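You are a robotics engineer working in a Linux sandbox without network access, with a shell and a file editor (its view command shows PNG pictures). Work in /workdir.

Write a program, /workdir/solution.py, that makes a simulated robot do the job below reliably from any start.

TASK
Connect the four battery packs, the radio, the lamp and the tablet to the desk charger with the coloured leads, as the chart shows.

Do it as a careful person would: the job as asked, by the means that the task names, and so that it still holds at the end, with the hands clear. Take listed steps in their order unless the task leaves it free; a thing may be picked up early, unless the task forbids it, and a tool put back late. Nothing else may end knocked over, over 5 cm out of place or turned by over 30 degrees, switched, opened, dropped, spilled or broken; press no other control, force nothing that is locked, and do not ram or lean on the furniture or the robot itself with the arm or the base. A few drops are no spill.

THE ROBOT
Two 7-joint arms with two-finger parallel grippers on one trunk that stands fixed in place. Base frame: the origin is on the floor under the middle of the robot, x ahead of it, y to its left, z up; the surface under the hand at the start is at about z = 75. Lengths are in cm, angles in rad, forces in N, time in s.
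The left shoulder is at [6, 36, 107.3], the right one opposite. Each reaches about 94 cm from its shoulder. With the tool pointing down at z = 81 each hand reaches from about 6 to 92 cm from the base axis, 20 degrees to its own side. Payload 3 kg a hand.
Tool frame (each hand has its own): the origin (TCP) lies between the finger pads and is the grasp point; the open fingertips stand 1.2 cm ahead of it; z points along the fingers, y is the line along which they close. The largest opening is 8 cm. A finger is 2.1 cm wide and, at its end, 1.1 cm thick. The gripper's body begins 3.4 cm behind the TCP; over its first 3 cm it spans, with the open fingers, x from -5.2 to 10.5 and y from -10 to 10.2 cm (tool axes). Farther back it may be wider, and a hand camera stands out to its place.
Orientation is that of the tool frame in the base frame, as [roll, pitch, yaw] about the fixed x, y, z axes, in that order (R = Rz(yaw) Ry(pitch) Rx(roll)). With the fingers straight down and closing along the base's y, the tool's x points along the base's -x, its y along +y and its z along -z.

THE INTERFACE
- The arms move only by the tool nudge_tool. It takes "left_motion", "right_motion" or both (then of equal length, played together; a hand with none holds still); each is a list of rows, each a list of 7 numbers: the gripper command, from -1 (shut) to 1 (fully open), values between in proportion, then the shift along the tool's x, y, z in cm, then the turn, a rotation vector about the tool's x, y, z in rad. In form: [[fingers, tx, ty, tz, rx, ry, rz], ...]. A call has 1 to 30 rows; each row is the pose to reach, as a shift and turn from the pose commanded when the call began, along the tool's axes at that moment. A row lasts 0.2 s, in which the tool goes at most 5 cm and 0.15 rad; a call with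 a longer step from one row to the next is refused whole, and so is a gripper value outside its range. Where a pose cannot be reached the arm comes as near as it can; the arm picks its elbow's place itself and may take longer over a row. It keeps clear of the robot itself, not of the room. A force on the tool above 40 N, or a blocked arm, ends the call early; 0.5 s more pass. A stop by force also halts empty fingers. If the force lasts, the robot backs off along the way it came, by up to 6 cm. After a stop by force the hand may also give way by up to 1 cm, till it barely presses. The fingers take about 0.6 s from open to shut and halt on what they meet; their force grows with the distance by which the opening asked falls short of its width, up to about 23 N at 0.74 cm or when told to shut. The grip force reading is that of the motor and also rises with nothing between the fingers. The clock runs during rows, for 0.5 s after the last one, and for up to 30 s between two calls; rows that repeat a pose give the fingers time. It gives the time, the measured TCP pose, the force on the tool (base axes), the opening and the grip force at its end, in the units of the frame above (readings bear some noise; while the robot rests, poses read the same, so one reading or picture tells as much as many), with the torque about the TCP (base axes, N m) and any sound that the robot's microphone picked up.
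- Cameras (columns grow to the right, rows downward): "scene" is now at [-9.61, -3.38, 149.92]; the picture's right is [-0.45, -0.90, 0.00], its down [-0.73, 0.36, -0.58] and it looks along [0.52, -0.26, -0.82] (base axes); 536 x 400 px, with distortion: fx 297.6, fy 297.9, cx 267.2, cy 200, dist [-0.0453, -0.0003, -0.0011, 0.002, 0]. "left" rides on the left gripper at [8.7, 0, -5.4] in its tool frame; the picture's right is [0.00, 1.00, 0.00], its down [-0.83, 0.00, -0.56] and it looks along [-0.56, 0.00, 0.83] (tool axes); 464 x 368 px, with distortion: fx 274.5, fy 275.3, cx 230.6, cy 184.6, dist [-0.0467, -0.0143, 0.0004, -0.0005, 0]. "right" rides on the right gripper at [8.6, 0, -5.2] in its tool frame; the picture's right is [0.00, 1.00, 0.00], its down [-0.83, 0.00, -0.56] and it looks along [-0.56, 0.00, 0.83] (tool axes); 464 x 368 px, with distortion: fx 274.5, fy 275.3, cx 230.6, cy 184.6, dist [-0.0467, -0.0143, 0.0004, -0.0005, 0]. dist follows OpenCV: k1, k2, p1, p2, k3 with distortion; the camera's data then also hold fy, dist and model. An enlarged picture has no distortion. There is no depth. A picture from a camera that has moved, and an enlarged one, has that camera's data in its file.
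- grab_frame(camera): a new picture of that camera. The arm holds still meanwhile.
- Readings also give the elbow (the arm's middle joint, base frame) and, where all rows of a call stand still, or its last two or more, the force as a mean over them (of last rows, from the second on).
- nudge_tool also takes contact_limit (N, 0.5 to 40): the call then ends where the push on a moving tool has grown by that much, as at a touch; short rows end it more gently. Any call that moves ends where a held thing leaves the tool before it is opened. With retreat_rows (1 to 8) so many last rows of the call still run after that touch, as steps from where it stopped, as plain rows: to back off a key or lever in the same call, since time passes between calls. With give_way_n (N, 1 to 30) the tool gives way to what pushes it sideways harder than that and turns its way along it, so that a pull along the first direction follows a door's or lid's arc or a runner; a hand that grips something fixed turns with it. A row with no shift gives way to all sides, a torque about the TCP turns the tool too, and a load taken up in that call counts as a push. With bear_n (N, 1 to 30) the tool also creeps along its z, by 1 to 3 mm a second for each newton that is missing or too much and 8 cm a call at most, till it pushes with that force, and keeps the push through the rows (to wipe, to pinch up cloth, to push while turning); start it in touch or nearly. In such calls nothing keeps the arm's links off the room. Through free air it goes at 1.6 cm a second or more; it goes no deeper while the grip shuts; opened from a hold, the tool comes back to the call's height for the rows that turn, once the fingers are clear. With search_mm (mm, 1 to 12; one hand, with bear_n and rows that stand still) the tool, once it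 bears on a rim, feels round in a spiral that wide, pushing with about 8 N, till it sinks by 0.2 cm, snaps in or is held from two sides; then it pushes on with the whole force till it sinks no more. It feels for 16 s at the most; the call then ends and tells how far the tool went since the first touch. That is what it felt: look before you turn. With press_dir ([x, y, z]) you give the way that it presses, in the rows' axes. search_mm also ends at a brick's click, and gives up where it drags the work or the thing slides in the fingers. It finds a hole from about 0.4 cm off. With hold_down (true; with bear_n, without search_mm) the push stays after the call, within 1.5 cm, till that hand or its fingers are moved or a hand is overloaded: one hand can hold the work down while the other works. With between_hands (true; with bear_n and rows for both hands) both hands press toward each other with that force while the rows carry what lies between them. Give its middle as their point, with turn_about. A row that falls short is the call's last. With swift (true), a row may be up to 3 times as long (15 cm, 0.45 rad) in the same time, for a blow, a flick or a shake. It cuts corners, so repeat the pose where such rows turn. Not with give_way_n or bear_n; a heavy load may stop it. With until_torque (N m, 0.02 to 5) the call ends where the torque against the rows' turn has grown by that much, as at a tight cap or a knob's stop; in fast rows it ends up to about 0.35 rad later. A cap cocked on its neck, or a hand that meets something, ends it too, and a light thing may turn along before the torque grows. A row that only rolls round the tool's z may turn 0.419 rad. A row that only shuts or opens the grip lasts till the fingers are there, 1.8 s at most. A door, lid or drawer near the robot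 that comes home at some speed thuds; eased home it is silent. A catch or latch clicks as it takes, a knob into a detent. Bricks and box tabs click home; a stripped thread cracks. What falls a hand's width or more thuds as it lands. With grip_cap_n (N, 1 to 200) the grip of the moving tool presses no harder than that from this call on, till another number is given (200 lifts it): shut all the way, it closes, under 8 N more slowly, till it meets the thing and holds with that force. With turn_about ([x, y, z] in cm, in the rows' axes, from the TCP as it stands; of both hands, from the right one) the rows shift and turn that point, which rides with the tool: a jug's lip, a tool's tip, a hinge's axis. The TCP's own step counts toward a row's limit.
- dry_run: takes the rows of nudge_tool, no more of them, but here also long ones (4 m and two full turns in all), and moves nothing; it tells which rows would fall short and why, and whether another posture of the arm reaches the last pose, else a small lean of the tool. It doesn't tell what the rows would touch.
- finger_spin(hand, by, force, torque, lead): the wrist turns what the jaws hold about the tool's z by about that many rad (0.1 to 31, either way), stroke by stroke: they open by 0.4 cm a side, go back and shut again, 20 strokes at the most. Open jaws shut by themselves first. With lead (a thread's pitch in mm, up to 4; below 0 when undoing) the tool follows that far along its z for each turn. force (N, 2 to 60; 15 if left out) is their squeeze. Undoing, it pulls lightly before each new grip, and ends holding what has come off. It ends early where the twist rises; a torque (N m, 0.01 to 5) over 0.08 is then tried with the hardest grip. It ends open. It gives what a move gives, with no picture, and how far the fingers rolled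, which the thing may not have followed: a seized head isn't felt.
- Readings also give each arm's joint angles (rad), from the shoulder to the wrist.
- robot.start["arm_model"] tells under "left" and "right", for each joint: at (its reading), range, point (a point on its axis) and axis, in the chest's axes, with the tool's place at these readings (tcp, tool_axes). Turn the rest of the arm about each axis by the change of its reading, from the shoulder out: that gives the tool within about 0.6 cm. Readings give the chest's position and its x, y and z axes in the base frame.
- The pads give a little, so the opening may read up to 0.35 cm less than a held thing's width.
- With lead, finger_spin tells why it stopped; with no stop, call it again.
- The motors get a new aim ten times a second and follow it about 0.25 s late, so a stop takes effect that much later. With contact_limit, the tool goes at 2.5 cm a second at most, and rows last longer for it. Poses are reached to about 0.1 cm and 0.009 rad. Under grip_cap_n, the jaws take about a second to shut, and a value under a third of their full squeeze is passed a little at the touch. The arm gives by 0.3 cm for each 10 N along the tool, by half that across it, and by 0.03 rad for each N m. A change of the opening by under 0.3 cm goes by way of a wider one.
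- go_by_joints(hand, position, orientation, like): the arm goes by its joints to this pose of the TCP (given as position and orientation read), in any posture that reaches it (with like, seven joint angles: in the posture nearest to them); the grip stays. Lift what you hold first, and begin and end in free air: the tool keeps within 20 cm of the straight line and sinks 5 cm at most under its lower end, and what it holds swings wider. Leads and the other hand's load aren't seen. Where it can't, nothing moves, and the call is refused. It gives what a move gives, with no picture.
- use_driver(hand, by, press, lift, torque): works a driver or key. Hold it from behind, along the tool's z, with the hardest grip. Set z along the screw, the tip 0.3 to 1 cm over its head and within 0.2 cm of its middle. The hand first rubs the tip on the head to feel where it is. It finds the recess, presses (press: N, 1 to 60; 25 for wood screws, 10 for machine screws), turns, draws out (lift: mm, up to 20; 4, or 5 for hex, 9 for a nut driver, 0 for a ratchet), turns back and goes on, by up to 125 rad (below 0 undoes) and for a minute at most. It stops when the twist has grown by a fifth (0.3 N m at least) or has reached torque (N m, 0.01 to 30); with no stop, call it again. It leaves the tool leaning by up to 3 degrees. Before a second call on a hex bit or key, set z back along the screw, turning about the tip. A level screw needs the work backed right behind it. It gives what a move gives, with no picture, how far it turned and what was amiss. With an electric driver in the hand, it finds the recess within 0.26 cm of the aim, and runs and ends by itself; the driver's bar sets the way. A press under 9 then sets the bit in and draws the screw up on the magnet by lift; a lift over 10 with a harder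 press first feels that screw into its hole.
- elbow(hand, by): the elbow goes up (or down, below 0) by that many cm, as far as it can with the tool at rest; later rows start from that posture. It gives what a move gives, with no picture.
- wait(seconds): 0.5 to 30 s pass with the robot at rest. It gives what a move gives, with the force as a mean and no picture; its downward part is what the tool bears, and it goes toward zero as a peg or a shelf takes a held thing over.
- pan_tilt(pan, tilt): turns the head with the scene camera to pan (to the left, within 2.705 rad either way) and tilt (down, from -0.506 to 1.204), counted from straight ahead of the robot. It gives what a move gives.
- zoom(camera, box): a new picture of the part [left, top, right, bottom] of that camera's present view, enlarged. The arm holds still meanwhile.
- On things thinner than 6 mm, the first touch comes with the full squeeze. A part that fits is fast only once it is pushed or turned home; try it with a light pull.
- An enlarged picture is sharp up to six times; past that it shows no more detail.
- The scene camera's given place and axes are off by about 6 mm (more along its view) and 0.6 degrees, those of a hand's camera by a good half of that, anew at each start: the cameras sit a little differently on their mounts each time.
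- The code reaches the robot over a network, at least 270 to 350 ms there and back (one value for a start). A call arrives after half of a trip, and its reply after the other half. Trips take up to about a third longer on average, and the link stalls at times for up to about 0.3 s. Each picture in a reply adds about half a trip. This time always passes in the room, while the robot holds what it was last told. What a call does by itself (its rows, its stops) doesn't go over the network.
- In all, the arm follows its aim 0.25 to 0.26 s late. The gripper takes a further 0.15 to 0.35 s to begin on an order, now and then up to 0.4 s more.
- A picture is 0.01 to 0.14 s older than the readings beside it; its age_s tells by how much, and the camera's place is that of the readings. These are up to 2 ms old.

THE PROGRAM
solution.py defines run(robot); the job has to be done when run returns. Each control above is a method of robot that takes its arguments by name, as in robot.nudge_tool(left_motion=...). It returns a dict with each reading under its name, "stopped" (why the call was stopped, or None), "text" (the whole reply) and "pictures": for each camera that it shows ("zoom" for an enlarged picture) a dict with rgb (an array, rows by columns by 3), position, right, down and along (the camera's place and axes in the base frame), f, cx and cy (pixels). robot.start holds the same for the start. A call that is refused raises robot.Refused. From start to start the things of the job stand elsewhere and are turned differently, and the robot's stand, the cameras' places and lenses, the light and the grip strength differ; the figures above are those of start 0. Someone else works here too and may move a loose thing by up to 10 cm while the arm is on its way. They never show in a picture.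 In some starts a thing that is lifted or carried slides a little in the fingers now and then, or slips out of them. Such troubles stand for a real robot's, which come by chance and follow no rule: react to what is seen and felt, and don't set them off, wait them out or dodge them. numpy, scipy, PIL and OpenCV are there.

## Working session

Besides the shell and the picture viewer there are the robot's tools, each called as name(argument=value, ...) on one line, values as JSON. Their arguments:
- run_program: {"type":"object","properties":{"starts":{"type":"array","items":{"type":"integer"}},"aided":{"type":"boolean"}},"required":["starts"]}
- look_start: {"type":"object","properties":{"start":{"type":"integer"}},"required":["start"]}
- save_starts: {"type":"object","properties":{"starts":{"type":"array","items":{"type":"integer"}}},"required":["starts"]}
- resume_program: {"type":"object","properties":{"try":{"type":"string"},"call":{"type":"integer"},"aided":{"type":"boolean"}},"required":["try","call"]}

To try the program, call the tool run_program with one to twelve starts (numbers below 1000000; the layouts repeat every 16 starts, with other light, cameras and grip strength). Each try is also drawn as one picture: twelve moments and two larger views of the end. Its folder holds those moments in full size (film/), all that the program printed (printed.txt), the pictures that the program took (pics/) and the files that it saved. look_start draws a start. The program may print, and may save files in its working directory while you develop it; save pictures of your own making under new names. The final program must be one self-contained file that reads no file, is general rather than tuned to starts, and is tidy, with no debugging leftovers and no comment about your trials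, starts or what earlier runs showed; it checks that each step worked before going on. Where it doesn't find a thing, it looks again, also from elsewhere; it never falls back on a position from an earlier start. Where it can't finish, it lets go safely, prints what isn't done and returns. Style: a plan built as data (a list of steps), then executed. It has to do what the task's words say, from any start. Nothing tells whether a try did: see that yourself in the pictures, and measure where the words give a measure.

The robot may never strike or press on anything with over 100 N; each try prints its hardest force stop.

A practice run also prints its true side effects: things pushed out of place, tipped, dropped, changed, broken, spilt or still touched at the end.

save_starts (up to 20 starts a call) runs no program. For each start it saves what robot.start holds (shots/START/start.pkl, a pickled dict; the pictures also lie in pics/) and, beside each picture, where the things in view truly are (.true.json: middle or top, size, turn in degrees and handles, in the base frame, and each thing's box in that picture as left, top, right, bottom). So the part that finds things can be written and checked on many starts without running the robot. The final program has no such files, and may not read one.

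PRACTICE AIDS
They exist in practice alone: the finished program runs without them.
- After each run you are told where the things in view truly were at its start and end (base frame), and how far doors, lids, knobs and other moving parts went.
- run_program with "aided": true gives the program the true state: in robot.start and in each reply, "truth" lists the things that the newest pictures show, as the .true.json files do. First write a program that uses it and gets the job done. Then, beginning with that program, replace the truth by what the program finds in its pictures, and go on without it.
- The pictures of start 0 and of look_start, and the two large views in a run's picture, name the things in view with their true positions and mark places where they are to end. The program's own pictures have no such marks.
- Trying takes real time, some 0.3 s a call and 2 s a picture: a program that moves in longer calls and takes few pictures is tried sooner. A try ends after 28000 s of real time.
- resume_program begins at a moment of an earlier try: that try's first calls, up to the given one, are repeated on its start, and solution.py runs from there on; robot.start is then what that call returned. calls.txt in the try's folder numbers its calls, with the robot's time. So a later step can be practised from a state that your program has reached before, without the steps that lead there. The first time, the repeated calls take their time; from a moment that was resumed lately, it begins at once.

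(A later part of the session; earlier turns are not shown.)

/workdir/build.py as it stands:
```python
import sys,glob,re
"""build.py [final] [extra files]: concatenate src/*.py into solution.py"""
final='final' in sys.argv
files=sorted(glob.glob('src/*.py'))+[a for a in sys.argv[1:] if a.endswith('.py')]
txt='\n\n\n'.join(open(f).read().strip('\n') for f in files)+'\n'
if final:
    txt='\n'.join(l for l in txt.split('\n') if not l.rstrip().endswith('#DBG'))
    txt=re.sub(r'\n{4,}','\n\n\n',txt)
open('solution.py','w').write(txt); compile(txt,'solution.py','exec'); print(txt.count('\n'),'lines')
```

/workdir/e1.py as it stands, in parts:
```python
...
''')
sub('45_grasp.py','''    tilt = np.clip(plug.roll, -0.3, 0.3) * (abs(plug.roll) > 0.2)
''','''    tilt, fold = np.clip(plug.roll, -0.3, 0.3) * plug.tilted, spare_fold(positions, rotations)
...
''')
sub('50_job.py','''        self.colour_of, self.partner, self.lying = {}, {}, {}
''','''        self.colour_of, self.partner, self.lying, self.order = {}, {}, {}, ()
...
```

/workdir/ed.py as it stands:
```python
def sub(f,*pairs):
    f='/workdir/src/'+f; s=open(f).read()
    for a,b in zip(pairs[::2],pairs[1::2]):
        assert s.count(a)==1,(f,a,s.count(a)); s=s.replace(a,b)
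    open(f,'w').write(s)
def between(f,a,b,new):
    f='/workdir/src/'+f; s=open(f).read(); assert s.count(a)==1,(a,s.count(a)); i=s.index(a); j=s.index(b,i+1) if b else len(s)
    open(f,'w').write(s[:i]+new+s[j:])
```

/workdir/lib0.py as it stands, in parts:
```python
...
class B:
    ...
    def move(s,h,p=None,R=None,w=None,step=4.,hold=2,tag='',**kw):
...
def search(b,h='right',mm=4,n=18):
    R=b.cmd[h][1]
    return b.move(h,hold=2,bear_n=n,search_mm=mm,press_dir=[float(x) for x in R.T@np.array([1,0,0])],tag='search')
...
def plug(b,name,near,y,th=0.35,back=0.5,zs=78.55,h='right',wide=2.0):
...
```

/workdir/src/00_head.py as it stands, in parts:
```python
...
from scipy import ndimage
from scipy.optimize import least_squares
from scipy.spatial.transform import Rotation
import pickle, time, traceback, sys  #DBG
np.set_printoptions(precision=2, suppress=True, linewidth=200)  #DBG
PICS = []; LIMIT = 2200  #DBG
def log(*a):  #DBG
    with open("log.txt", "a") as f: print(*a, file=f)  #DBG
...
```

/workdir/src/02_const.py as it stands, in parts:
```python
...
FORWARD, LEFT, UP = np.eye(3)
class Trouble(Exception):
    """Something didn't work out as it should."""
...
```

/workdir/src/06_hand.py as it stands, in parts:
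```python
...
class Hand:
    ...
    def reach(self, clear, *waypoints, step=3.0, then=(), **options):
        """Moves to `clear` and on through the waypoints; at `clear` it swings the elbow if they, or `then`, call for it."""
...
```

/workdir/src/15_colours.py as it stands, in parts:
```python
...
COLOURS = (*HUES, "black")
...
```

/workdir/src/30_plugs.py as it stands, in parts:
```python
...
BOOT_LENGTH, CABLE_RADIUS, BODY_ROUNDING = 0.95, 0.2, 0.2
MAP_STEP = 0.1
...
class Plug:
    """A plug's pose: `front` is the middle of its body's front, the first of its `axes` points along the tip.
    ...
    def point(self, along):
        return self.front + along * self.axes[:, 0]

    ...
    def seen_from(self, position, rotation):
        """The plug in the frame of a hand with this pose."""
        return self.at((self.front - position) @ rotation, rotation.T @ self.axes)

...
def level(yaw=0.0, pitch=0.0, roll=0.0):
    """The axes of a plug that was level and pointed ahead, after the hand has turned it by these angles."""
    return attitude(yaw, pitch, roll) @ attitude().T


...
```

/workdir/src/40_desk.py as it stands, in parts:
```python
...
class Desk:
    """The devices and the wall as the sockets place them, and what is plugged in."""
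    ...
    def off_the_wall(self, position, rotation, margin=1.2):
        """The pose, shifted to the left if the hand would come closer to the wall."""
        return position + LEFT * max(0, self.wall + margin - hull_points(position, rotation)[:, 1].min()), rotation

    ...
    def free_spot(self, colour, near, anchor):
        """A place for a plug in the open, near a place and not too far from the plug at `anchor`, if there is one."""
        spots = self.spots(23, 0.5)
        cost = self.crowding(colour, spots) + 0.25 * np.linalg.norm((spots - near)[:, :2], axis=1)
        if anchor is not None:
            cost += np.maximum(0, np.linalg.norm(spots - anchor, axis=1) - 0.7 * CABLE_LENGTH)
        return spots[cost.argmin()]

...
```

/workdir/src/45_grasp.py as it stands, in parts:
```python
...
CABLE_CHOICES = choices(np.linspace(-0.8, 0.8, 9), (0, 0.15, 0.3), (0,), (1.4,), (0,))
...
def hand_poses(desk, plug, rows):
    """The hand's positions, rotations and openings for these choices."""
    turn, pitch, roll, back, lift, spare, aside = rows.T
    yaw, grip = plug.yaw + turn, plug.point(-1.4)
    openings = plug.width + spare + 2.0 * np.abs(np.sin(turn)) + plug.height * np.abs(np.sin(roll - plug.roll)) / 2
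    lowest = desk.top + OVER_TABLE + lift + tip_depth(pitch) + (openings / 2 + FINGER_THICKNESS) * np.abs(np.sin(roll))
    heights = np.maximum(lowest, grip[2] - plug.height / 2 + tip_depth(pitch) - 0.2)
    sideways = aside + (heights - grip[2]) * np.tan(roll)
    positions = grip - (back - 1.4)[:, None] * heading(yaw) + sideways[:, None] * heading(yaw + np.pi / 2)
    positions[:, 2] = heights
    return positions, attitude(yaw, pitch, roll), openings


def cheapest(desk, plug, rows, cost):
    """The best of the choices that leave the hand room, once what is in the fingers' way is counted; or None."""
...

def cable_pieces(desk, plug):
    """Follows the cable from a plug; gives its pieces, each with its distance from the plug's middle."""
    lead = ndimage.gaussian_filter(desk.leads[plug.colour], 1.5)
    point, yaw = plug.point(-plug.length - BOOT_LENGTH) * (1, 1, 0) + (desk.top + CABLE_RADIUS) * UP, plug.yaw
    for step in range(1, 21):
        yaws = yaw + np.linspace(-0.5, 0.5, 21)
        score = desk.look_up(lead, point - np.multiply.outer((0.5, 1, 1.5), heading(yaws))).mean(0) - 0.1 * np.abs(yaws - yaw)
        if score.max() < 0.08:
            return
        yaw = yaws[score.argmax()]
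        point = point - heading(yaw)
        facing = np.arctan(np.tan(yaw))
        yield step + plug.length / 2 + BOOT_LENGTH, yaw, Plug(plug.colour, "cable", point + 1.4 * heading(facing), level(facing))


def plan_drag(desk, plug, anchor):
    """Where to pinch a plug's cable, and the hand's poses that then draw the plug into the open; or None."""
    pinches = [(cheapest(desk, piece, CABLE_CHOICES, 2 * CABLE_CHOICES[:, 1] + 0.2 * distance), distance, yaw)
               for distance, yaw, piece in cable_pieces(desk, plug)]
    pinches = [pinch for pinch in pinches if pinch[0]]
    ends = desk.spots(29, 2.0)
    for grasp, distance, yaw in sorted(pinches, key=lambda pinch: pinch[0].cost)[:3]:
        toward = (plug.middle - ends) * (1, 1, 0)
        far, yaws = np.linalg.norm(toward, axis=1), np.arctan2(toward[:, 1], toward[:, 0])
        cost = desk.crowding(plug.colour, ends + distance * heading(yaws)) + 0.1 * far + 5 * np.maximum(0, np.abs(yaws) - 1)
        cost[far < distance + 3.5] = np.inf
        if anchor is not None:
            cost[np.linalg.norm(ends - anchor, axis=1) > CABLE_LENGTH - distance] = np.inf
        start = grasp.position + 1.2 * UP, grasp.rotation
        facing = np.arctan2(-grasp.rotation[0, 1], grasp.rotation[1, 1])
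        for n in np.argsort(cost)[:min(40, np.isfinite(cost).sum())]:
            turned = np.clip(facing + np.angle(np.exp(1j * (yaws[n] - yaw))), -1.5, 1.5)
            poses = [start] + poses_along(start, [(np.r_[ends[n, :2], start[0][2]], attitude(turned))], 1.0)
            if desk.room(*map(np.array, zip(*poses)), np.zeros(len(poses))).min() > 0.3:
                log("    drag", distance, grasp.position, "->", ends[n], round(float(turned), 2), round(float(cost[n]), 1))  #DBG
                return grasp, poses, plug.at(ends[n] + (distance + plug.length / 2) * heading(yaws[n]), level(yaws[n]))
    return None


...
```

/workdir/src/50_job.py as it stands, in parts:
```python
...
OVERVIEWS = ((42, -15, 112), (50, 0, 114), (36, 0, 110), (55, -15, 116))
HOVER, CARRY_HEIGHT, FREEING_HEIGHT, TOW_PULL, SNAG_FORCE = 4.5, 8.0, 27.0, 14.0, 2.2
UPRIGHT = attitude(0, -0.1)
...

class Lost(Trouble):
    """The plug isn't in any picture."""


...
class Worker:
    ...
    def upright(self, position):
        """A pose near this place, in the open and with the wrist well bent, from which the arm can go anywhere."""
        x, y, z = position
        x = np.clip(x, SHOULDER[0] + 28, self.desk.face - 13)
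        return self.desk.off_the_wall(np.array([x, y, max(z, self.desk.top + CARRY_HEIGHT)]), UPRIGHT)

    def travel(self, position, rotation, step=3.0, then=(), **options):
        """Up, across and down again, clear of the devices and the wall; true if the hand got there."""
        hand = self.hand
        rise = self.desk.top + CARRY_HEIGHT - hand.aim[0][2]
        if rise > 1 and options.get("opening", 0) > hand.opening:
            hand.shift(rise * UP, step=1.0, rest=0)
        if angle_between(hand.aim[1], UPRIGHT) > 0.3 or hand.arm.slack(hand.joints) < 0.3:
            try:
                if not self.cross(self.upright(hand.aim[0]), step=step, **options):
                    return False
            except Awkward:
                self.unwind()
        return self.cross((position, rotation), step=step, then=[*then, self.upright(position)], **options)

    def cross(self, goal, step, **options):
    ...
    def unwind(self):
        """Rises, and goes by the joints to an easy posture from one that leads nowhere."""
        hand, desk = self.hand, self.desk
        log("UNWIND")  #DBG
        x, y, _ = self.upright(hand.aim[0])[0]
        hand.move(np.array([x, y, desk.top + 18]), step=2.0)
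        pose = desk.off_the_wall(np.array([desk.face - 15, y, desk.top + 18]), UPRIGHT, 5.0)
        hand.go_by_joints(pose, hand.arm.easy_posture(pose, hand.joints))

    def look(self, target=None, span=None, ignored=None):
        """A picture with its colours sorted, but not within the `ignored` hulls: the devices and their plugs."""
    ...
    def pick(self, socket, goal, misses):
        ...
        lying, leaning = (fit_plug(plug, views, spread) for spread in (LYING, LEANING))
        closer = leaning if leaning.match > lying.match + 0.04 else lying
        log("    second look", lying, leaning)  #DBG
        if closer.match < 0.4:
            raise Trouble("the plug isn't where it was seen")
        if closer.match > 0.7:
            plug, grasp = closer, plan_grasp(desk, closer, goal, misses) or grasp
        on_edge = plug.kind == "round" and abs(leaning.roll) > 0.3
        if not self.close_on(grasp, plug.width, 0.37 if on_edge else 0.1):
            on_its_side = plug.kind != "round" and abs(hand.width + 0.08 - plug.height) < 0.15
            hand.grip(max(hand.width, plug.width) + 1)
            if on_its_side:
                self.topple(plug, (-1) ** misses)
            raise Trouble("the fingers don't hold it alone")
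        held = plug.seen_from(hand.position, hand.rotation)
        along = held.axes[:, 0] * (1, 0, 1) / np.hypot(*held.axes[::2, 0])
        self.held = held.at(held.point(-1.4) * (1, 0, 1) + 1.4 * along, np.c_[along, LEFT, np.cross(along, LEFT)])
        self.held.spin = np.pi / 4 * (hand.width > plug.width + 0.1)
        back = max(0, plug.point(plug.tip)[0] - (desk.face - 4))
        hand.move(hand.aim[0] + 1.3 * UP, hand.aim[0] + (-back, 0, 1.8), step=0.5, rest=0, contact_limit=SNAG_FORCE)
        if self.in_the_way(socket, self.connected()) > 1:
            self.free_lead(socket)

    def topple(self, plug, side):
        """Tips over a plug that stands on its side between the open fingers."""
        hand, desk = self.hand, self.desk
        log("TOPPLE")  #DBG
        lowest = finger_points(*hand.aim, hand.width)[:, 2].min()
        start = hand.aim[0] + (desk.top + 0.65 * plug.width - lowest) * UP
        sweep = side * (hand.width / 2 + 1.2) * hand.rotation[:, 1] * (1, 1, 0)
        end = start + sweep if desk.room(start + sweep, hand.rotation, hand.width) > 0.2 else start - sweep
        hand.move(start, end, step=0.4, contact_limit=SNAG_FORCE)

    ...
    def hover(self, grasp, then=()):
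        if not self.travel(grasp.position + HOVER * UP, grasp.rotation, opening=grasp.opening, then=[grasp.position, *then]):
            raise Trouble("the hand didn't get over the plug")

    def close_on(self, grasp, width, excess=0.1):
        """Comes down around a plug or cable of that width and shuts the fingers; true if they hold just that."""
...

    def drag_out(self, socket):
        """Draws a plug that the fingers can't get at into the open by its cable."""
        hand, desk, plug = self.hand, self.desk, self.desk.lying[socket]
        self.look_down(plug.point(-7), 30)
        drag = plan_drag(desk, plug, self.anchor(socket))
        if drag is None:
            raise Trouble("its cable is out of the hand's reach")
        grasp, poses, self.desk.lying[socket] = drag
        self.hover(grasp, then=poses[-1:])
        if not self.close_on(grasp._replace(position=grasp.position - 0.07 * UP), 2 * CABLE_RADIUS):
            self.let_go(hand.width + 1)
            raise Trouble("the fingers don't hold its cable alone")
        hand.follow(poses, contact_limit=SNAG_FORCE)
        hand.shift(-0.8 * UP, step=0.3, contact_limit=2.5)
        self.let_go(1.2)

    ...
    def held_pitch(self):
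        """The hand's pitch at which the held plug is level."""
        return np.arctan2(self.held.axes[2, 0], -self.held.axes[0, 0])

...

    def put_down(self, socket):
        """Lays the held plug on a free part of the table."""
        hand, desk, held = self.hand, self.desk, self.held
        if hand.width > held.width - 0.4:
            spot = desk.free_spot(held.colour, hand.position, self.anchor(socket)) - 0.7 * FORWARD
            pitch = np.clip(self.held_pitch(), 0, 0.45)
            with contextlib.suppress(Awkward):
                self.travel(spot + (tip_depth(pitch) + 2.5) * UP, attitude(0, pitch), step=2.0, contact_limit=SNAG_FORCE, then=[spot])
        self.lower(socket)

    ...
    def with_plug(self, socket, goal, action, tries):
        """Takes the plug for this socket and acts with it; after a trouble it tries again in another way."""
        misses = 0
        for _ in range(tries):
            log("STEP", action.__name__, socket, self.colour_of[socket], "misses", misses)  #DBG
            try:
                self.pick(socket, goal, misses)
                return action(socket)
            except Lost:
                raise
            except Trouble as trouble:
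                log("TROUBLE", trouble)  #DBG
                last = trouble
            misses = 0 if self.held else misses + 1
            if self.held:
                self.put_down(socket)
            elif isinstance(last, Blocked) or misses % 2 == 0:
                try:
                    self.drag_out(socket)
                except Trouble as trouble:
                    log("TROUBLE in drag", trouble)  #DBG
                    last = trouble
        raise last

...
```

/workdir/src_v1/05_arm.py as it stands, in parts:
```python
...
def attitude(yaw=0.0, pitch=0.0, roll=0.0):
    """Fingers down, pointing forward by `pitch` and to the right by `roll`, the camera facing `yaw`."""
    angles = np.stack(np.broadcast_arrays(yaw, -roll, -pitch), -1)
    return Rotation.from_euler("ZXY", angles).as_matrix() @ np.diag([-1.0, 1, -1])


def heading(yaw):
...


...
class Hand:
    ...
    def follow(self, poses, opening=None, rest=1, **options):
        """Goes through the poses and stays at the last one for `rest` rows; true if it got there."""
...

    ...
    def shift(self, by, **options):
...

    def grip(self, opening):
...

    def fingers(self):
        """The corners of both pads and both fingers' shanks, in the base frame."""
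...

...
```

```bash
cd /workdir && cat > e3.py <<'E'
from ed import *
sub('00_head.py','from scipy.optimize import least_squares\n','from scipy.optimize import least_squares\nfrom scipy.sparse.csgraph import dijkstra\nfrom scipy.spatial import cKDTree\n')
between('45_grasp.py','def cable_pieces','def plan_drag','''def cable_pieces(desk, plug):
    """Pieces of a plug's cable, each with its distance from the plug's middle and the heading that leads there."""
    lead = ndimage.uniform_filter(desk.leads[plug.colour], 3)[::2, ::2]
    points, clearness = desk.table[::2, ::2][lead > 0.4], lead[lead > 0.4]
    if len(points) < 20:
        return
    tree = cKDTree(points)
    along = dijkstra(tree.sparse_distance_matrix(tree, 1.3).tocsr(), indices=tree.query(plug.middle)[1])
    for distance in range(4, 23):
        ring = np.abs(along - distance) < 0.3
        if ring.any():
            near = tree.query_ball_point(points[np.argmax(ring * clearness)], 1.1)
            toward = (along[near].mean() - along[near]) @ points[near] if np.ptp(along[near]) > 1.2 else None
            if toward is not None:
                yaw = np.arctan2(toward[1], toward[0])
                facing = np.arctan(np.tan(yaw))
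                front = points[near].mean(0) + CABLE_RADIUS * UP + 1.4 * heading(facing)
                yield distance, yaw, Plug(plug.colour, "cable", front, level(facing))


''')
sub('45_grasp.py','''def plan_drag(desk, plug, anchor):
    """Where to pinch a plug's cable, and the hand's poses that then draw the plug into the open; or None."""
    pinches = [(cheapest(desk, piece, CABLE_CHOICES, 2 * CABLE_CHOICES[:, 1] + 0.2 * distance), distance, yaw)
               for distance, yaw, piece in cable_pieces(desk, plug)]
''','''def plan_drag(desk, plug, anchor, misses=0):
    """Where to pinch a plug's cable, and the hand's poses that then draw the plug into the open; or None."""
    cost, chance = 2 * CABLE_CHOICES[:, 1], np.random.default_rng(misses)
    pinches = [(cheapest(desk, piece, CABLE_CHOICES, cost + 0.2 * distance + chance.random() * min(3, misses)), distance, yaw)
               for distance, yaw, piece in cable_pieces(desk, plug)]
''')
sub('50_job.py','''        return self.cross((position, rotation), step=step, then=[*then, self.upright(position)], **options)
''','''        then = [*then, self.upright(position)]
        try:
            return self.cross((position, rotation), step=step, then=then, **options)
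        except Awkward:
            return (self.cross(self.upright(position), step=step, **options)
                    and self.cross((position, rotation), step=step, then=then, **options))
''')
E
python e3.py; cat names.py | head -30; grep -n "TOPPLE" -B12 -A6 runs/025_start129/log.txt | grep -v cand | cut -c1-230 | sed -n 1,40p
```

```text
import ast,builtins,sys,re
src=open('solution.py').read(); t=ast.parse(src)
top={n.id for s in t.body if isinstance(s,(ast.Assign,)) for x in s.targets for n in ast.walk(x) if isinstance(n,ast.Name)}|{s.name for s in t.body if isinstance(s,(ast.FunctionDef,ast.ClassDef))}|{(a.asname or a.name) for s in t.body if isinstance(s,(ast.Import,ast.ImportFrom)) for a in s.names}
def check(f):
    st={n.id for n in ast.walk(f) if isinstance(n,ast.Name) and not isinstance(n.ctx,ast.Load)}|{a.arg for n in ast.walk(f) if isinstance(n,ast.arguments) for a in n.args+n.kwonlyargs+[x for x in (n.vararg,n.kwarg) if x]}|{n.name for n in ast.walk(f) if isinstance(n,(ast.FunctionDef,ast.ExceptHandler))}
    ld={n.id for n in ast.walk(f) if isinstance(n,ast.Name) and isinstance(n.ctx,ast.Load)}
    for n in ld-st-top-set(dir(builtins)): print('UNDEFINED',f.name,n)
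    for n in st-ld-{f.name,'self','_',None}: print('unused',f.name,n)
meth=set()
for s in t.body:
    if isinstance(s,ast.FunctionDef): check(s)
    if isinstance(s,ast.ClassDef):
        for m in s.body:
            if isinstance(m,ast.FunctionDef): check(m); meth.add(m.name)
for n in sorted(top|meth):
    if len(re.findall(r'\b'+n+r'\b',src))<2: print('never used',n)
attrs={n.attr for n in ast.walk(t) if isinstance(n,ast.Attribute) and not isinstance(n.ctx,ast.Load)}|meth
for n in ast.walk(t):
    if isinstance(n,ast.Attribute) and isinstance(n.value,ast.Name) and n.value.id in('self','worker','desk','hand','Worker','plug','held') and n.attr not in attrs: print('ATTR?',n.value.id,n.attr,n.lineno)
print('long lines',sum(len(l)>130 and '#DBG' not in l for l in src.split('\n')))
1293-    swing 1 0.87 [ 37.05 -42.54  81.12]
1294-    1425s reach [ 39.31 -46.05  91.52] [-0.01 -0.   -0.25] err [-0.05  0.04 -0.15] F [-0.1, -0.5, 0.2] w 2.79 q [1.6, 0.7, -1.8, 2.7, 0.7, 1.1, -0.8]  
1295-    1427s reach [ 39.35 -46.12  91.62] [ 0.   -0.   -0.25] err [-0.01 -0.03 -0.05] F [0.0, -0.2, 0.4] w 2.79 q [1.7, 0.6, -1.9, 2.7, 0.6, 1.0, -0.7]  
1296-    1432s reach [ 37.06 -42.62  81.07] [-1.94  0.    0.55] err [ 0.01 -0.08 -0.05] F [0.3, -0.2, 0.1] w 2.79 q [1.8, 1.2, -1.2, 2.8, 1.1, 0.9, 1.3]  
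1297-    PIC 97 look
1298-    second look green small [ 36.78 -44.66  75.55] ypr [-1.78  0.06 -0.  ] m0.78 green small [ 36.78 -44.66  75.57] ypr [-1.78  0.07  0.05] m0.79
1299-    grasp green small [ 36.78 -44.66  75.55] ypr [-1.78  0.06 -0.  ] m0.78 ([-0.15, 0.55, 0.0, 2.05, 0.0, 1.2, -0.3], 2.12)
1300-    1435s close_on [ 37.01 -42.59  78.12] [-1.93  0.    0.55] err [-0.   -0.01  0.  ] F [0.0, -0.6, 0.6] w 2.79 q [1.7, 1.2, -1.1, 2.7, 1.2, 0.8, 1.3]  
1301-    1438s close_on [ 37.04 -42.57  76.59] [-1.93  0.    0.55] err [ 0.03  0.01 -0.03] F [0.4, -0.4, -0.6] w 2.79 q [1.7, 1.2, -1.1, 2.7, 1.2, 0.8, 1.3]  
1302-    touch off [ 0.03  0.01 -0.03]
1303-    1440s close_on [ 37.04 -42.56  76.6 ] [-1.93  0.    0.55] err [ 0.03  0.02 -0.02] F [0.4, -0.4, 0.6] w 0.8 q [1.7, 1.2, -1.1, 2.7, 1.2, 0.8, 1.3]  
1304-    1442s pick [ 37.04 -42.56  76.6 ] [-1.93  0.    0.55] err [ 0.03  0.02 -0.02] F [0.2, -0.5, 0.0] w 2.34 q [1.7, 1.2, -1.1, 2.7, 1.2, 0.8, 1.3]  
1305:TOPPLE
1306-    1444s topple [ 37.99 -42.93  77.38] [-1.93  0.    0.55] err [-1.24  0.48  0.02] F [0.0, -0.6, -0.6] w 2.34 q [1.6, 1.2, -1.1, 2.7, 1.2, 0.8, 1.3] stopped in row 7 (right hand): the force on the tool changed by as much as 
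1307-TROUBLE the fingers don't hold it alone
1308-STEP deliver tablet green misses 1
1309-    1446s look_down [ 37.89 -42.89  82.9 ] [-1.93  0.    0.55] err [-0.1   0.04 -0.05] F [0.7, -0.5, -0.4] w 2.34 q [1.8, 1.2, -1.3, 2.7, 1.1, 0.9, 1.3]  
1310-    swing 0 0.77 [ 37.99 -42.93  82.95]
1311-    1453s reach [ 37.98 -42.9   82.99] [ 0.   0.  -0.1] err [-0.01  0.03  0.04] F [0.2, 0.5, -0.1] w 7.97 q [1.5, 0.5, -1.5, 2.8, 1.0, 0.6, -0.9]  
--
1392-  found {'tablet': green small [ 53.32 -56.42  75.32] ypr [-0.45 -0.01  0.09] m0.77}
1393-    grasp green small [ 53.32 -56.42  75.32] ypr [-0.45 -0.01  0.09] m0.77 ([0.0, 0.55, 0.0, 2.05, 0.0, 1.2, 0.0], 1.26)
1394-    1558s reach [ 51.45 -55.51  81.06] [-0.44 -0.    0.55] err [-0.02  0.03 -0.06] F [-0.6, 0.5, 0.0] w 2.55 q [0.9, 0.8, -1.1, 2.4, 2.2, 0.5, -1.5]  
1395-    PIC 106 look
1396-    second look green small [ 53.31 -56.41  75.44] ypr [-0.42  0.04  0.21] m0.64 green small [ 53.28 -56.38  75.44] ypr [-0.42  0.1   0.17] m0.63
1397-    1561s close_on [ 51.45 -55.49  78.08] [-0.44 -0.    0.56] err [-0.02  0.05 -0.04] F [-0.3, -0.2, -0.4] w 2.55 q [0.9, 0.9, -1.0, 2.4, 2.3, 0.5, -1.6]  
1398-    1564s close_on [ 51.45 -55.54  76.6 ] [-0.44 -0.    0.56] err [-0.02 -0.   -0.02] F [0.1, -0.3, 0.1] w 2.55 q [0.8, 1.0, -1.0, 2.4, 2.3, 0.6, -1.6]  
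1399-    touch off [-0.02 -0.   -0.02]
1400-    1566s close_on [ 51.45 -55.53  76.61] [-0.44 -0.    0.56] err [-0.02  0.01 -0.01] F [0.5, 0.2, 0.0] w 0.84 q [0.8, 1.0, -1.0, 2.4, 2.3, 0.6, -1.6]  
1401-    1568s pick [ 51.45 -55.53  76.61] [-0.44 -0.    0.56] err [-0.02  0.01 -0.01] F [-0.5, 0.1, 0.3] w 2.32 q [0.8, 1.0, -1.0, 2.4, 2.3, 0.6, -1.6]  
1402:TOPPLE
1403-    1571s topple [ 50.38 -57.69  77.38] [-0.44 -0.    0.56] err [-0.08 -0.02  0.02] F [-0.9, -0.3, -0.6] w 2.32 q [0.8, 1.0, -1.0, 2.4, 2.3, 0.6, -1.6]  
1404-TROUBLE the fingers don't hold it alone
1405-STEP deliver tablet green misses 1
1406-    1573s look_down [ 50.44 -57.72  82.89] [-0.44 -0.    0.56] err [-0.02 -0.05 -0.06] F [0.6, -0.5, 0.7] w 2.32 q [0.9, 0.8, -1.1, 2.5, 2.1, 0.5, -1.5]  
1407-    1577s reach [ 43.42 -57.73  82.88] [ 0.  -0.  -0.1] err [ 0.03 -0.06 -0.07] F [-0.4, 0.0, 0.1] w 8.0 q [0.9, 0.8, -1.3, 2.5, 1.1, 0.9, -1.2]  
1408-    1579s reach [ 51.31 -56.03  91.73] [-0.   -0.01 -0.25] err [-0.15 -0.1   0.06] F [0.0, 1.3, 0.0] w 8.0 q [0.9, 0.8, -1.4, 2.2, 0.8, 1.2, -0.9]  
--
1413-  found {'tablet': green small [ 51.5  -57.21  75.32] ypr [-0.59 -0.01  0.09] m0.76}
1414-    grasp green small [ 51.5  -57.21  75.32] ypr [-0.59 -0.01  0.09] m0.76 ([0.0, 0.55, 0.0, 2.05, 0.0, 1.2, 0.3], 3.05)
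```

```bash
cd /workdir && cat > t28.py <<'E'
import re,glob,sys,collections
H=collections.defaultdict(list)
for d in sorted(sum([glob.glob(f'runs/{r}_start*') for r in sys.argv[1:]],[])):
    L=open(d+'/log.txt').read().split('\n')
    for n,l in enumerate(L):
        if 'touch off' in l:
            kind=[re.search(r'grasp \w+ (\w+)',x)[1] for x in L[max(0,n-14):n] if '   grasp ' in x]
            k=n+1
            while k<len(L) and 'close_on' in L[k]: k+=1
            if k==n+1 or not kind: continue
            w=float(re.search(r' w (\S+)',L[k-1])[1])
            nxt=next((x for x in L[k:] if x.startswith(('DONE','TROUBLE','STEP'))),'')
            H[kind[-1]].append((w,nxt[:30] if nxt.startswith('TROUBLE') else 'ok'))
for k,v in H.items():
    print(k); C=collections.defaultdict(collections.Counter)
    for w,o in v: C[round(w*20)/20][o]+=1
    for w in sorted(C): print('  ',w,dict(C[w]))
E
python t28.py 023 024 025
```

```text
round
   0.0 {"TROUBLE the fingers don't hold": 1}
   0.3 {"TROUBLE the fingers don't hold": 1}
   0.4 {"TROUBLE the fingers don't hold": 1}
   0.95 {'TROUBLE the plug needs a bette': 3, 'ok': 75, 'TROUBLE the lead or the hand c': 1, "TROUBLE the plug didn't snap i": 1}
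   1.0 {'ok': 196, 'TROUBLE the plug needs a bette': 19, 'TROUBLE the lead or the hand c': 6, "TROUBLE the plug didn't snap i": 1, "TROUBLE the plug isn't seen be": 2}
   1.05 {'TROUBLE the lead or the hand c': 1, 'ok': 4, "TROUBLE the plug isn't seen be": 1}
   1.1 {'TROUBLE the lead or the hand c': 1}
   1.3 {'TROUBLE the plug needs a bette': 1}
   1.35 {'ok': 1}
   2.05 {"TROUBLE the fingers don't hold": 2}
   2.1 {"TROUBLE the fingers don't hold": 5}
   2.15 {"TROUBLE the fingers don't hold": 2}
   2.35 {"TROUBLE the fingers don't hold": 1}
   2.45 {"TROUBLE the fingers don't hold": 2}
cable
   0.15 {'ok': 1}
   0.2 {'ok': 9}
   0.25 {'ok': 7}
   0.3 {'ok': 3}
   0.45 {'ok': 2}
   1.4 {'TROUBLE in drag the fingers do': 1}
   1.95 {'TROUBLE in drag the fingers do': 1}
flat
   1.45 {'ok': 23}
   1.5 {'ok': 71, "TROUBLE the plug isn't seen be": 1, 'TROUBLE the plug needs a bette': 3, 'TROUBLE the lead or the hand c': 1}
   1.55 {'ok': 2}
   1.6 {'TROUBLE the plug slipped out': 1, 'ok': 1}
   2.55 {"TROUBLE the fingers don't hold": 1}
   2.6 {"TROUBLE the fingers don't hold": 4}
   2.65 {"TROUBLE the fingers don't hold": 2}
small
   0.8 {"TROUBLE the fingers don't hold": 12}
   0.85 {"TROUBLE the fingers don't hold": 4}
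   1.1 {'TROUBLE the lead or the hand c': 1}
   1.15 {'TROUBLE the plug needs a bette': 6, 'ok': 26, 'TROUBLE the lead or the hand c': 1}
   1.2 {'ok': 63, 'TROUBLE the lead or the hand c': 4, 'TROUBLE the plug needs a bette': 9, 'TROUBLE the plug slipped out': 1, "TROUBLE the arm can't get ther": 4}
   1.25 {'ok': 3, 'TROUBLE the plug needs a bette': 2}
   1.3 {'TROUBLE the lead or the hand c': 1}
   1.35 {'TROUBLE the plug needs a bette': 1, 'TROUBLE the plug slipped out': 1}
   1.4 {'TROUBLE the lead or the hand c': 1}
   1.45 {"TROUBLE the fingers don't hold": 1}
   2.25 {"TROUBLE the fingers don't hold": 2}
   2.3 {"TROUBLE the fingers don't hold": 4}
   2.35 {"TROUBLE the fingers don't hold": 4}
   2.45 {"TROUBLE the fingers don't hold": 3}
```

```bash
cd /workdir && sed -n 630,700p runs/025_start143/log.txt | grep -vE "cand|PIC|swing" | sed 's/ \+/ /g; s/q \[[^]]*\]//; s/err \[[^]]*\]//; s/stopped in row.*/STOP/' | cut -c1-170
```

```text
 found {'port 3': yellow round [60.74 9.31 75.51] ypr [-0.1 -0. 0.02] m0.66, 'pack 4': yellow round [47.26 -2.24 75.5 ] ypr [-1.15 0. 0.01] m0.90}
 grasp yellow round [47.26 -2.24 75.5 ] ypr [-1.15 0. 0.01] m0.90 ([0.0, 0.2, 0.0, 1.85, 0.45, 1.2, 0.0], 0.79)
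 597s reach [46.51 -0.55 81.34] [-1.15 -0.01 0.2 ]  F [-0.3, -0.3, 0.1] w 2.29  
 second look yellow round [47.25 -2.25 75.45] ypr [-1.15 0.06 0.02] m0.81 yellow round [47.25 -2.23 75.38] ypr [-1.14 0.17 0.03] m0.86
 grasp yellow round [47.25 -2.23 75.38] ypr [-1.14 0.17 0.03] m0.86 ([0.0, 0.2, 0.0, 1.85, 0.45, 1.2, 0.0], 0.84)
 600s close_on [46.57 -0.56 78.34] [-1.14 -0.01 0.2 ]  F [-0.9, 0.5, 0.3] w 2.29  
 602s close_on [46.58 -0.55 76.93] [-1.14 -0.01 0.2 ]  F [0.6, 0.3, 0.1] w 2.29  
 touch off [0.09 0.01 0.02]
 605s close_on [46.59 -0.54 76.95] [-1.14 -0. 0.2 ]  F [0.7, 0.2, 0.1] w 1.0  
 606s pick [46.54 -0.57 78.7 ] [-1.14 -0. 0.2 ]  F [0.4, -0.2, 0.5] w 1.0  
FREE
 610s reach [46.61 -0.63 82.93] [-0.86 0.03 0.12]  F [1.5, 0.9, -0.2] w 0.99  STOP
 grasp yellow round [60.75 9.38 75.51] ypr [-0.03 0. 0. ] m0.00 ([0.0, 0.35, 0.0, 2.05, 0.0, 1.2, 0.0], 0.42)
 612s reach [46.7 -0.64 82.88] [-0.76 0.03 0.1 ]  F [2.0, 0.1, -0.6] w 1.01  STOP
CAUGHT
 613s reach [46.75 -0.65 82.93] [-0.71 0.04 0.09]  F [3.9, 0.4, -0.6] w 1.01  STOP
FREE
 615s reach [46.79 -0.5 83.02] [-0.67 0.04 0.09]  F [4.2, 0.2, -1.1] w 1.01  STOP
 616s reach [46.93 -0.53 82.95] [-0.6 0.04 0.07]  F [3.4, 0.8, -0.3] w 1.01  STOP
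CAUGHT
 618s reach [47.07 -0.55 83. ] [-0.54 0.04 0.06]  F [3.6, 0.0, -1.5] w 1.01  STOP
TROUBLE the lead or the hand caught on something
 619s reach [47.26 -0.59 83.07] [-0.46 0.04 0.04]  F [4.6, -0.1, -0.7] w 1.01  STOP
 624s lower [47.13 -0.49 77.49] [-0.46 0.04 0.04]  F [0.9, 0.7, 0.0] w 1.01  STOP
 626s let_go [47.14 -0.49 77.5 ] [-0.46 0.04 0.04]  F [-0.6, 0.8, 0.4] w 1.93  
 628s let_go [47.14 -0.5 79.68] [-0.46 0.04 0.04]  F [0.5, 0.4, -0.7] w 1.93  
STEP deliver pack 4 yellow misses 0
 630s look_down [47.09 -0.46 82.98] [-0.46 0.04 0.04]  F [-0.2, -0.3, 0.6] w 1.93  
 633s reach [47.16 -0.5 82.99] [ 0.01 -0. -0.1 ]  F [-1.1, -0.1, 0.1] w 7.98  
 635s reach [49.67 -0.71 91.71] [ 0. 0. -0.25]  F [-0.4, -0.4, 0.3] w 7.98  
 found {'port 3': yellow round [61.26 8.99 75.5 ] ypr [-0.17 0. 0.04] m0.92, 'pack 4': yellow round [48.67 -1.71 75.5 ] ypr [-0.65 -0.01 0.03] m0.90}
 grasp yellow round [48.67 -1.71 75.5 ] ypr [-0.65 -0.01 0.03] m0.90 ([0.0, 0.2, 0.0, 1.85, 0.45, 1.2, 0.0], 1.05)
 640s reach [47.17 -0.58 81.39] [-0.64 -0. 0.2 ]  F [0.6, -0.3, 0.0] w 2.31  
 second look yellow round [48.68 -1.72 75.45] ypr [-0.65 0.01 0.02] m0.78 yellow round [48.68 -1.72 75.41] ypr [-0.65 0.06 0.02] m0.78
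 grasp yellow round [48.68 -1.72 75.45] ypr [-0.65 0.01 0.02] m0.78 ([0.0, 0.2, 0.0, 1.85, 0.45, 1.2, 0.0], 1.01)
 643s close_on [47.2 -0.65 78.42] [-0.64 -0. 0.2 ]  F [0.1, -0.6, -0.1] w 2.31  
 646s close_on [47.23 -0.61 76.92] [-0.64 -0. 0.2 ]  F [0.0, 0.3, 0.5] w 2.31  
 touch off [ 0.02 -0.01 0.01]
 648s close_on [47.22 -0.62 76.93] [-0.64 -0. 0.2 ]  F [0.5, -0.4, 0.8] w 0.96  
 650s pick [47.2 -0.59 78.71] [-0.64 -0. 0.2 ]  F [0.1, -1.7, 0.3] w 0.96  
FREE
 654s reach [47.32 -0.59 82.98] [-0.24 0.02 0.01]  F [1.8, -0.1, -0.1] w 0.96  STOP
 grasp yellow round [61.27 9.05 75.51] ypr [-0.12 0. 0. ] m0.00 ([0.0, 0.35, 0.0, 1.85, 0.0, 1.2, -0.3], 0.09)
 658s reach [53.4 -1.47 82.98] [-0. 0. -0.1]  F [-1.2, 0.2, -0.3] w 0.96  
 held yellow round [54.72 -1.47 81.03] ypr [-0. 0.31 -0. ] m0.00 -> yellow round [54.72 -1.49 81. ] ypr [ 0. 0.38 -0. ] m0.92 by [ 0.01 -0.01 -0.02]
 patch 0.57 lean 0
 661s reach [59.61 -1.45 80.9 ] [-0. 0. 0.27]  F [0.5, 0.1, 0.6] w 0.96  
 663s push_in [62.69 -1.49 79.85] [-0. -0. 0.28]  F [0.2, -1.2, -0.4] w 0.96  
 665s settle [62.69 -1.48 79.86] [-0. -0. 0.28]  F [-0.1, 0.4, -0.1] w 0.96  
 669s push_in [64.57 -1.45 79.81] [-0. 0. 0.27]  F [-1.6, 0.5, 0.4] w 0.96  STOP
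 pushed ['snap'] [ 0.05 0.06 -0.11]
DONE pack 4
 671s let_go [64.6 -1.48 79.85] [-0. 0.01 0.28]  F [0.5, 0.4, 0.4] w 1.38  
 673s let_go [64.04 -1.49 81.93] [-0. 0.01 0.28]  F [0.5, 0.0, -0.3] w 1.38  
 674s look_down [64.03 -1.46 83.05] [-0. 0.01 0.28]  F [-0.2, 0.0, 0.1] w 1.38  
 678s reach [53.46 -1.51 82.95] [ 0. 0. -0.09]  F [-1.4, 0.0, 0.1] w 8.01  
 680s reach [53.48 -8.46 97.55] [-0. 0. -0.24]  F [-0.1, 0.0, 0.3] w 8.01  
```

```bash
cd /workdir && cat > e4.py <<'E'
from ed import *
sub('50_job.py','''class Lost(Trouble):''','''class Askew(Trouble):
    """The plug stands on its side."""


class Lost(Trouble):''',
'''        if not self.close_on(grasp, plug.width, 0.37 if on_edge else 0.1):
            on_its_side = plug.kind != "round" and abs(hand.width + 0.08 - plug.height) < 0.15
            hand.grip(max(hand.width, plug.width) + 1)
            if on_its_side:
                self.topple(plug, (-1) ** misses)
            raise Trouble("the fingers don't hold it alone")
''','''        if not self.close_on(grasp, plug.width, 0.37 if on_edge else 0.0):
            if plug.kind != "round" and abs(hand.width + 0.08 - plug.height) < 0.15:
                self.turn_over(socket, plug, misses)
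                raise Askew("the plug stands on its side")
            hand.grip(max(hand.width, plug.width) + 1)
            raise Trouble("the fingers don't hold it alone")
''',
'''    def topple(self, plug, side):
        """Tips over a plug that stands on its side between the open fingers."""
        hand, desk = self.hand, self.desk
        log("TOPPLE")  #DBG
''','''    def turn_over(self, socket, plug, attempt):
        """Gets a plug that the fingers hold on its side to lie flat: takes the twist out of its cable, or tips it over."""
        hand, anchor = self.hand, self.anchor(socket)
        if anchor is None or attempt % 3 == 2:
            return self.topple(plug, (-1) ** attempt)
        log("UNTWIST")  #DBG
        self.held = plug.seen_from(hand.position, hand.rotation)
        hand.shift(1.8 * UP, step=0.5, rest=0, contact_limit=SNAG_FORCE)
        self.put_down(socket, anchor - (18, np.copysign(12, plug.middle[1] - anchor[1]), 0))

    def topple(self, plug, side):
        """Opens the fingers and tips over the plug between them."""
        hand, desk = self.hand, self.desk
        log("TOPPLE")  #DBG
        hand.grip(plug.width + 1)
''',
'''            x, y, _ = self.upright(hand.aim[0])[0]
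            low, high = (np.array([x, y, desk.top + height]) for height in (CARRY_HEIGHT, FREEING_HEIGHT))
            if self.travel(low, UPRIGHT, step=2.0, contact_limit=SNAG_FORCE, then=[high]):
                hand.move(high, step=2.0, contact_limit=SNAG_FORCE)
                hand.move(low, step=1.5)
''','''            low = self.upright(hand.aim[0] + 4 * FORWARD)
            if self.travel(*low, step=2.0, contact_limit=SNAG_FORCE):
                tip_up = attitude(0, np.clip(self.held_pitch() + 0.1, 0, 0.45))
                tilted = desk.off_the_wall(low[0] + 2 * UP, tip_up)
                with contextlib.suppress(Awkward):
                    hand.reach(low, tilted, low[0] + FREEING_LIFT * UP, step=2.0, contact_limit=SNAG_FORCE)
                    hand.move(tilted, low, step=1.5)
''',
'HOVER, CARRY_HEIGHT, FREEING_HEIGHT, TOW_PULL, SNAG_FORCE = 4.5, 8.0, 27.0, 14.0, 2.2','HOVER, CARRY_HEIGHT, FREEING_LIFT, TOW_PULL, SNAG_FORCE = 4.5, 8.0, 17.0, 14.0, 2.2',
'''    def drag_out(self, socket):''','''    def drag_out(self, socket, misses):''',
'''plan_drag(desk, plug, self.anchor(socket))
        if drag is None:''','''plan_drag(desk, plug, self.anchor(socket), misses - 1)
        if drag is None:''',
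'''        grasp, poses, self.desk.lying[socket] = drag
        self.hover(grasp, then=poses[-1:])''','''        grasp, poses, drawn = drag
        self.hover(grasp, then=poses[-1:])''',
'''        hand.follow(poses, contact_limit=SNAG_FORCE)
''','''        if hand.follow(poses, contact_limit=SNAG_FORCE):
            desk.lying[socket] = drawn
''',
'''    def put_down(self, socket):
        """Lays the held plug on a free part of the table."""
        hand, desk, held = self.hand, self.desk, self.held
        if hand.width > held.width - 0.4:
            spot = desk.free_spot(held.colour, hand.position, self.anchor(socket)) - 0.7 * FORWARD
''','''    def put_down(self, socket, near=None):
        """Lays the held plug on a free part of the table, near the hand or near a given place."""
        hand, desk, held = self.hand, self.desk, self.held
        if hand.width > held.height - 0.3:
            spot = desk.free_spot(held.colour, hand.position if near is None else near, self.anchor(socket)) - 0.7 * FORWARD
''',
'''            elif isinstance(last, Blocked) or misses % 2 == 0:
                try:
                    self.drag_out(socket)
''','''            elif isinstance(last, Blocked) or misses % 2 == 0 and not isinstance(last, Askew):
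                try:
                    self.drag_out(socket, misses)
''')
sub('45_grasp.py','''    turn, pitch, roll, back, lift, spare, aside = rows.T
    positions, rotations, openings = hand_poses''','''    turn, _, roll, _, lift, spare, aside = rows.T
    positions, rotations, openings = hand_poses''')
sub('00_head.py','LIMIT = 2200','LIMIT = 2600')
E
python e4.py; python build.py; python names.py; grep -n "def find_packs" -A28 src/25_survey.py
cat > t29.py <<'E'
from dev import *
mount,sock=pickle.load(open('runs/025_start139/desk.pkl','rb')); desk=Desk(sock)
log=lambda *a: print(*a)
for c in COLOURS: desk.loops[c]=desk.leads[c]*0
p=Plug('red','round',np.array([desk.face-2,-20,75.5]),level(0.3))
pts=np.array([p.point(-1.2)[:2],p.point(-5)[:2],[desk.face-14,-25],[desk.face-20,-22],[desk.face-19,-16],[desk.face-5,-12]])
line=np.round((pts-desk.table[0,0,:2])[:,::-1]/MAP_STEP).astype(np.int32)
cv2.polylines(desk.leads['red'],[line],False,1.0,3); cv2.line(desk.leads['red'],tuple(line[0]),tuple(line[0]),1.0,11)
desk.leads['red'][230:237]=0
t=time.time()
for d,y,pc in cable_pieces(desk,p): print(d,round(y,2),pc.middle)
print(time.time()-t); r=plan_drag(desk,p,None); print(time.time()-t)
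E
python t29.py | cut -c1-150 | tail -42
```

```text
1837 lines
unused log_move options
unused sort_colours mask
unused find_packs count
never used __repr__
never used run
never used sys
never used time
ATTR? self STEP 685
long lines 11
71:def find_packs(view):
72-    """The middle of the blue battery packs' front edge, roughly; None if they aren't in the picture."""
73-    red, green, blue = np.moveaxis(view.rgb, -1, 0)
74-    mask = ((blue > 1.5 * red) & (blue > 1.3 * green) & (blue > 35)).astype(np.uint8)
75-    mask = cv2.morphologyEx(mask, cv2.MORPH_OPEN, np.ones((3, 3)))
76-    mask = cv2.morphologyEx(mask, cv2.MORPH_CLOSE, np.ones((9, 9)))
77-    count, labels, stats, _ = cv2.connectedComponentsWithStats(mask)
78-    for label in 1 + np.argsort(-stats[1:, cv2.CC_STAT_AREA])[:3]:
79-        rows, cols = np.nonzero(labels == label)
80-        points = view.on_plane(np.c_[cols, rows], 2, TABLE + 0.5)
81-        front = np.percentile(points[:, 0], 3)
82-        right, left = np.percentile(points[points[:, 0] < front + 2.5, 1], [3, 97])
83-        if 10 < left - right < 16 and rows.min() > 3:
84-            return np.array([front - 0.3, (left + right) / 2, TABLE])
85-    return None
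86-
87-
88-# ---------------------------------------------------------------- chart
89-
90-def chart_row(masks, colours_at):
91-    """The seven colours of a row from left to right; black takes the place that the others leave."""
92-    order = sorted(colours_at, key=lambda colour: colours_at[colour][0])
93-    spots = np.array([colours_at[colour] for colour in order])
94-    gaps = np.diff(spots[:, 0])
95-    pitch = np.median(gaps)
96-    if np.ptp(spots[:, 1]) > 0.8 * pitch or gaps.min() < 0.7 * pitch or gaps.max() > 2.4 * pitch:
97-        return None
98-    free = np.nonzero(gaps > 1.5 * pitch)[0] + 1
99-    if len(free) == 0:
4 0.42 [ 54.174 -21.669  75.169]
5 0.44 [ 53.344 -22.073  75.169]
6 0.47 [ 52.745 -22.381  75.169]
8 0.49 [ 50.424 -23.517  75.169]
9 0.45 [ 49.744 -23.873  75.169]
10 0.44 [ 48.797 -24.337  75.169]
11 0.27 [ 47.78  -24.732  75.169]
12 -0.28 [ 46.836 -24.699  75.169]
13 -0.43 [ 45.85  -24.273  75.169]
14 -0.44 [ 45.05  -23.873  75.169]
15 -0.44 [ 43.997 -23.337  75.169]
16 -0.45 [ 43.05  -22.873  75.169]
17 -0.47 [ 42.231 -22.452  75.169]
18 -0.89 [ 41.713 -21.995  75.169]
19 -1.68 [ 41.584 -20.984  75.169]
20 -1.75 [ 41.776 -19.751  75.169]
21 -1.74 [ 41.935 -18.779  75.169]
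22 -1.73 [ 42.11  -17.764  75.169]
0.03663301467895508
0.7068905830383301
```

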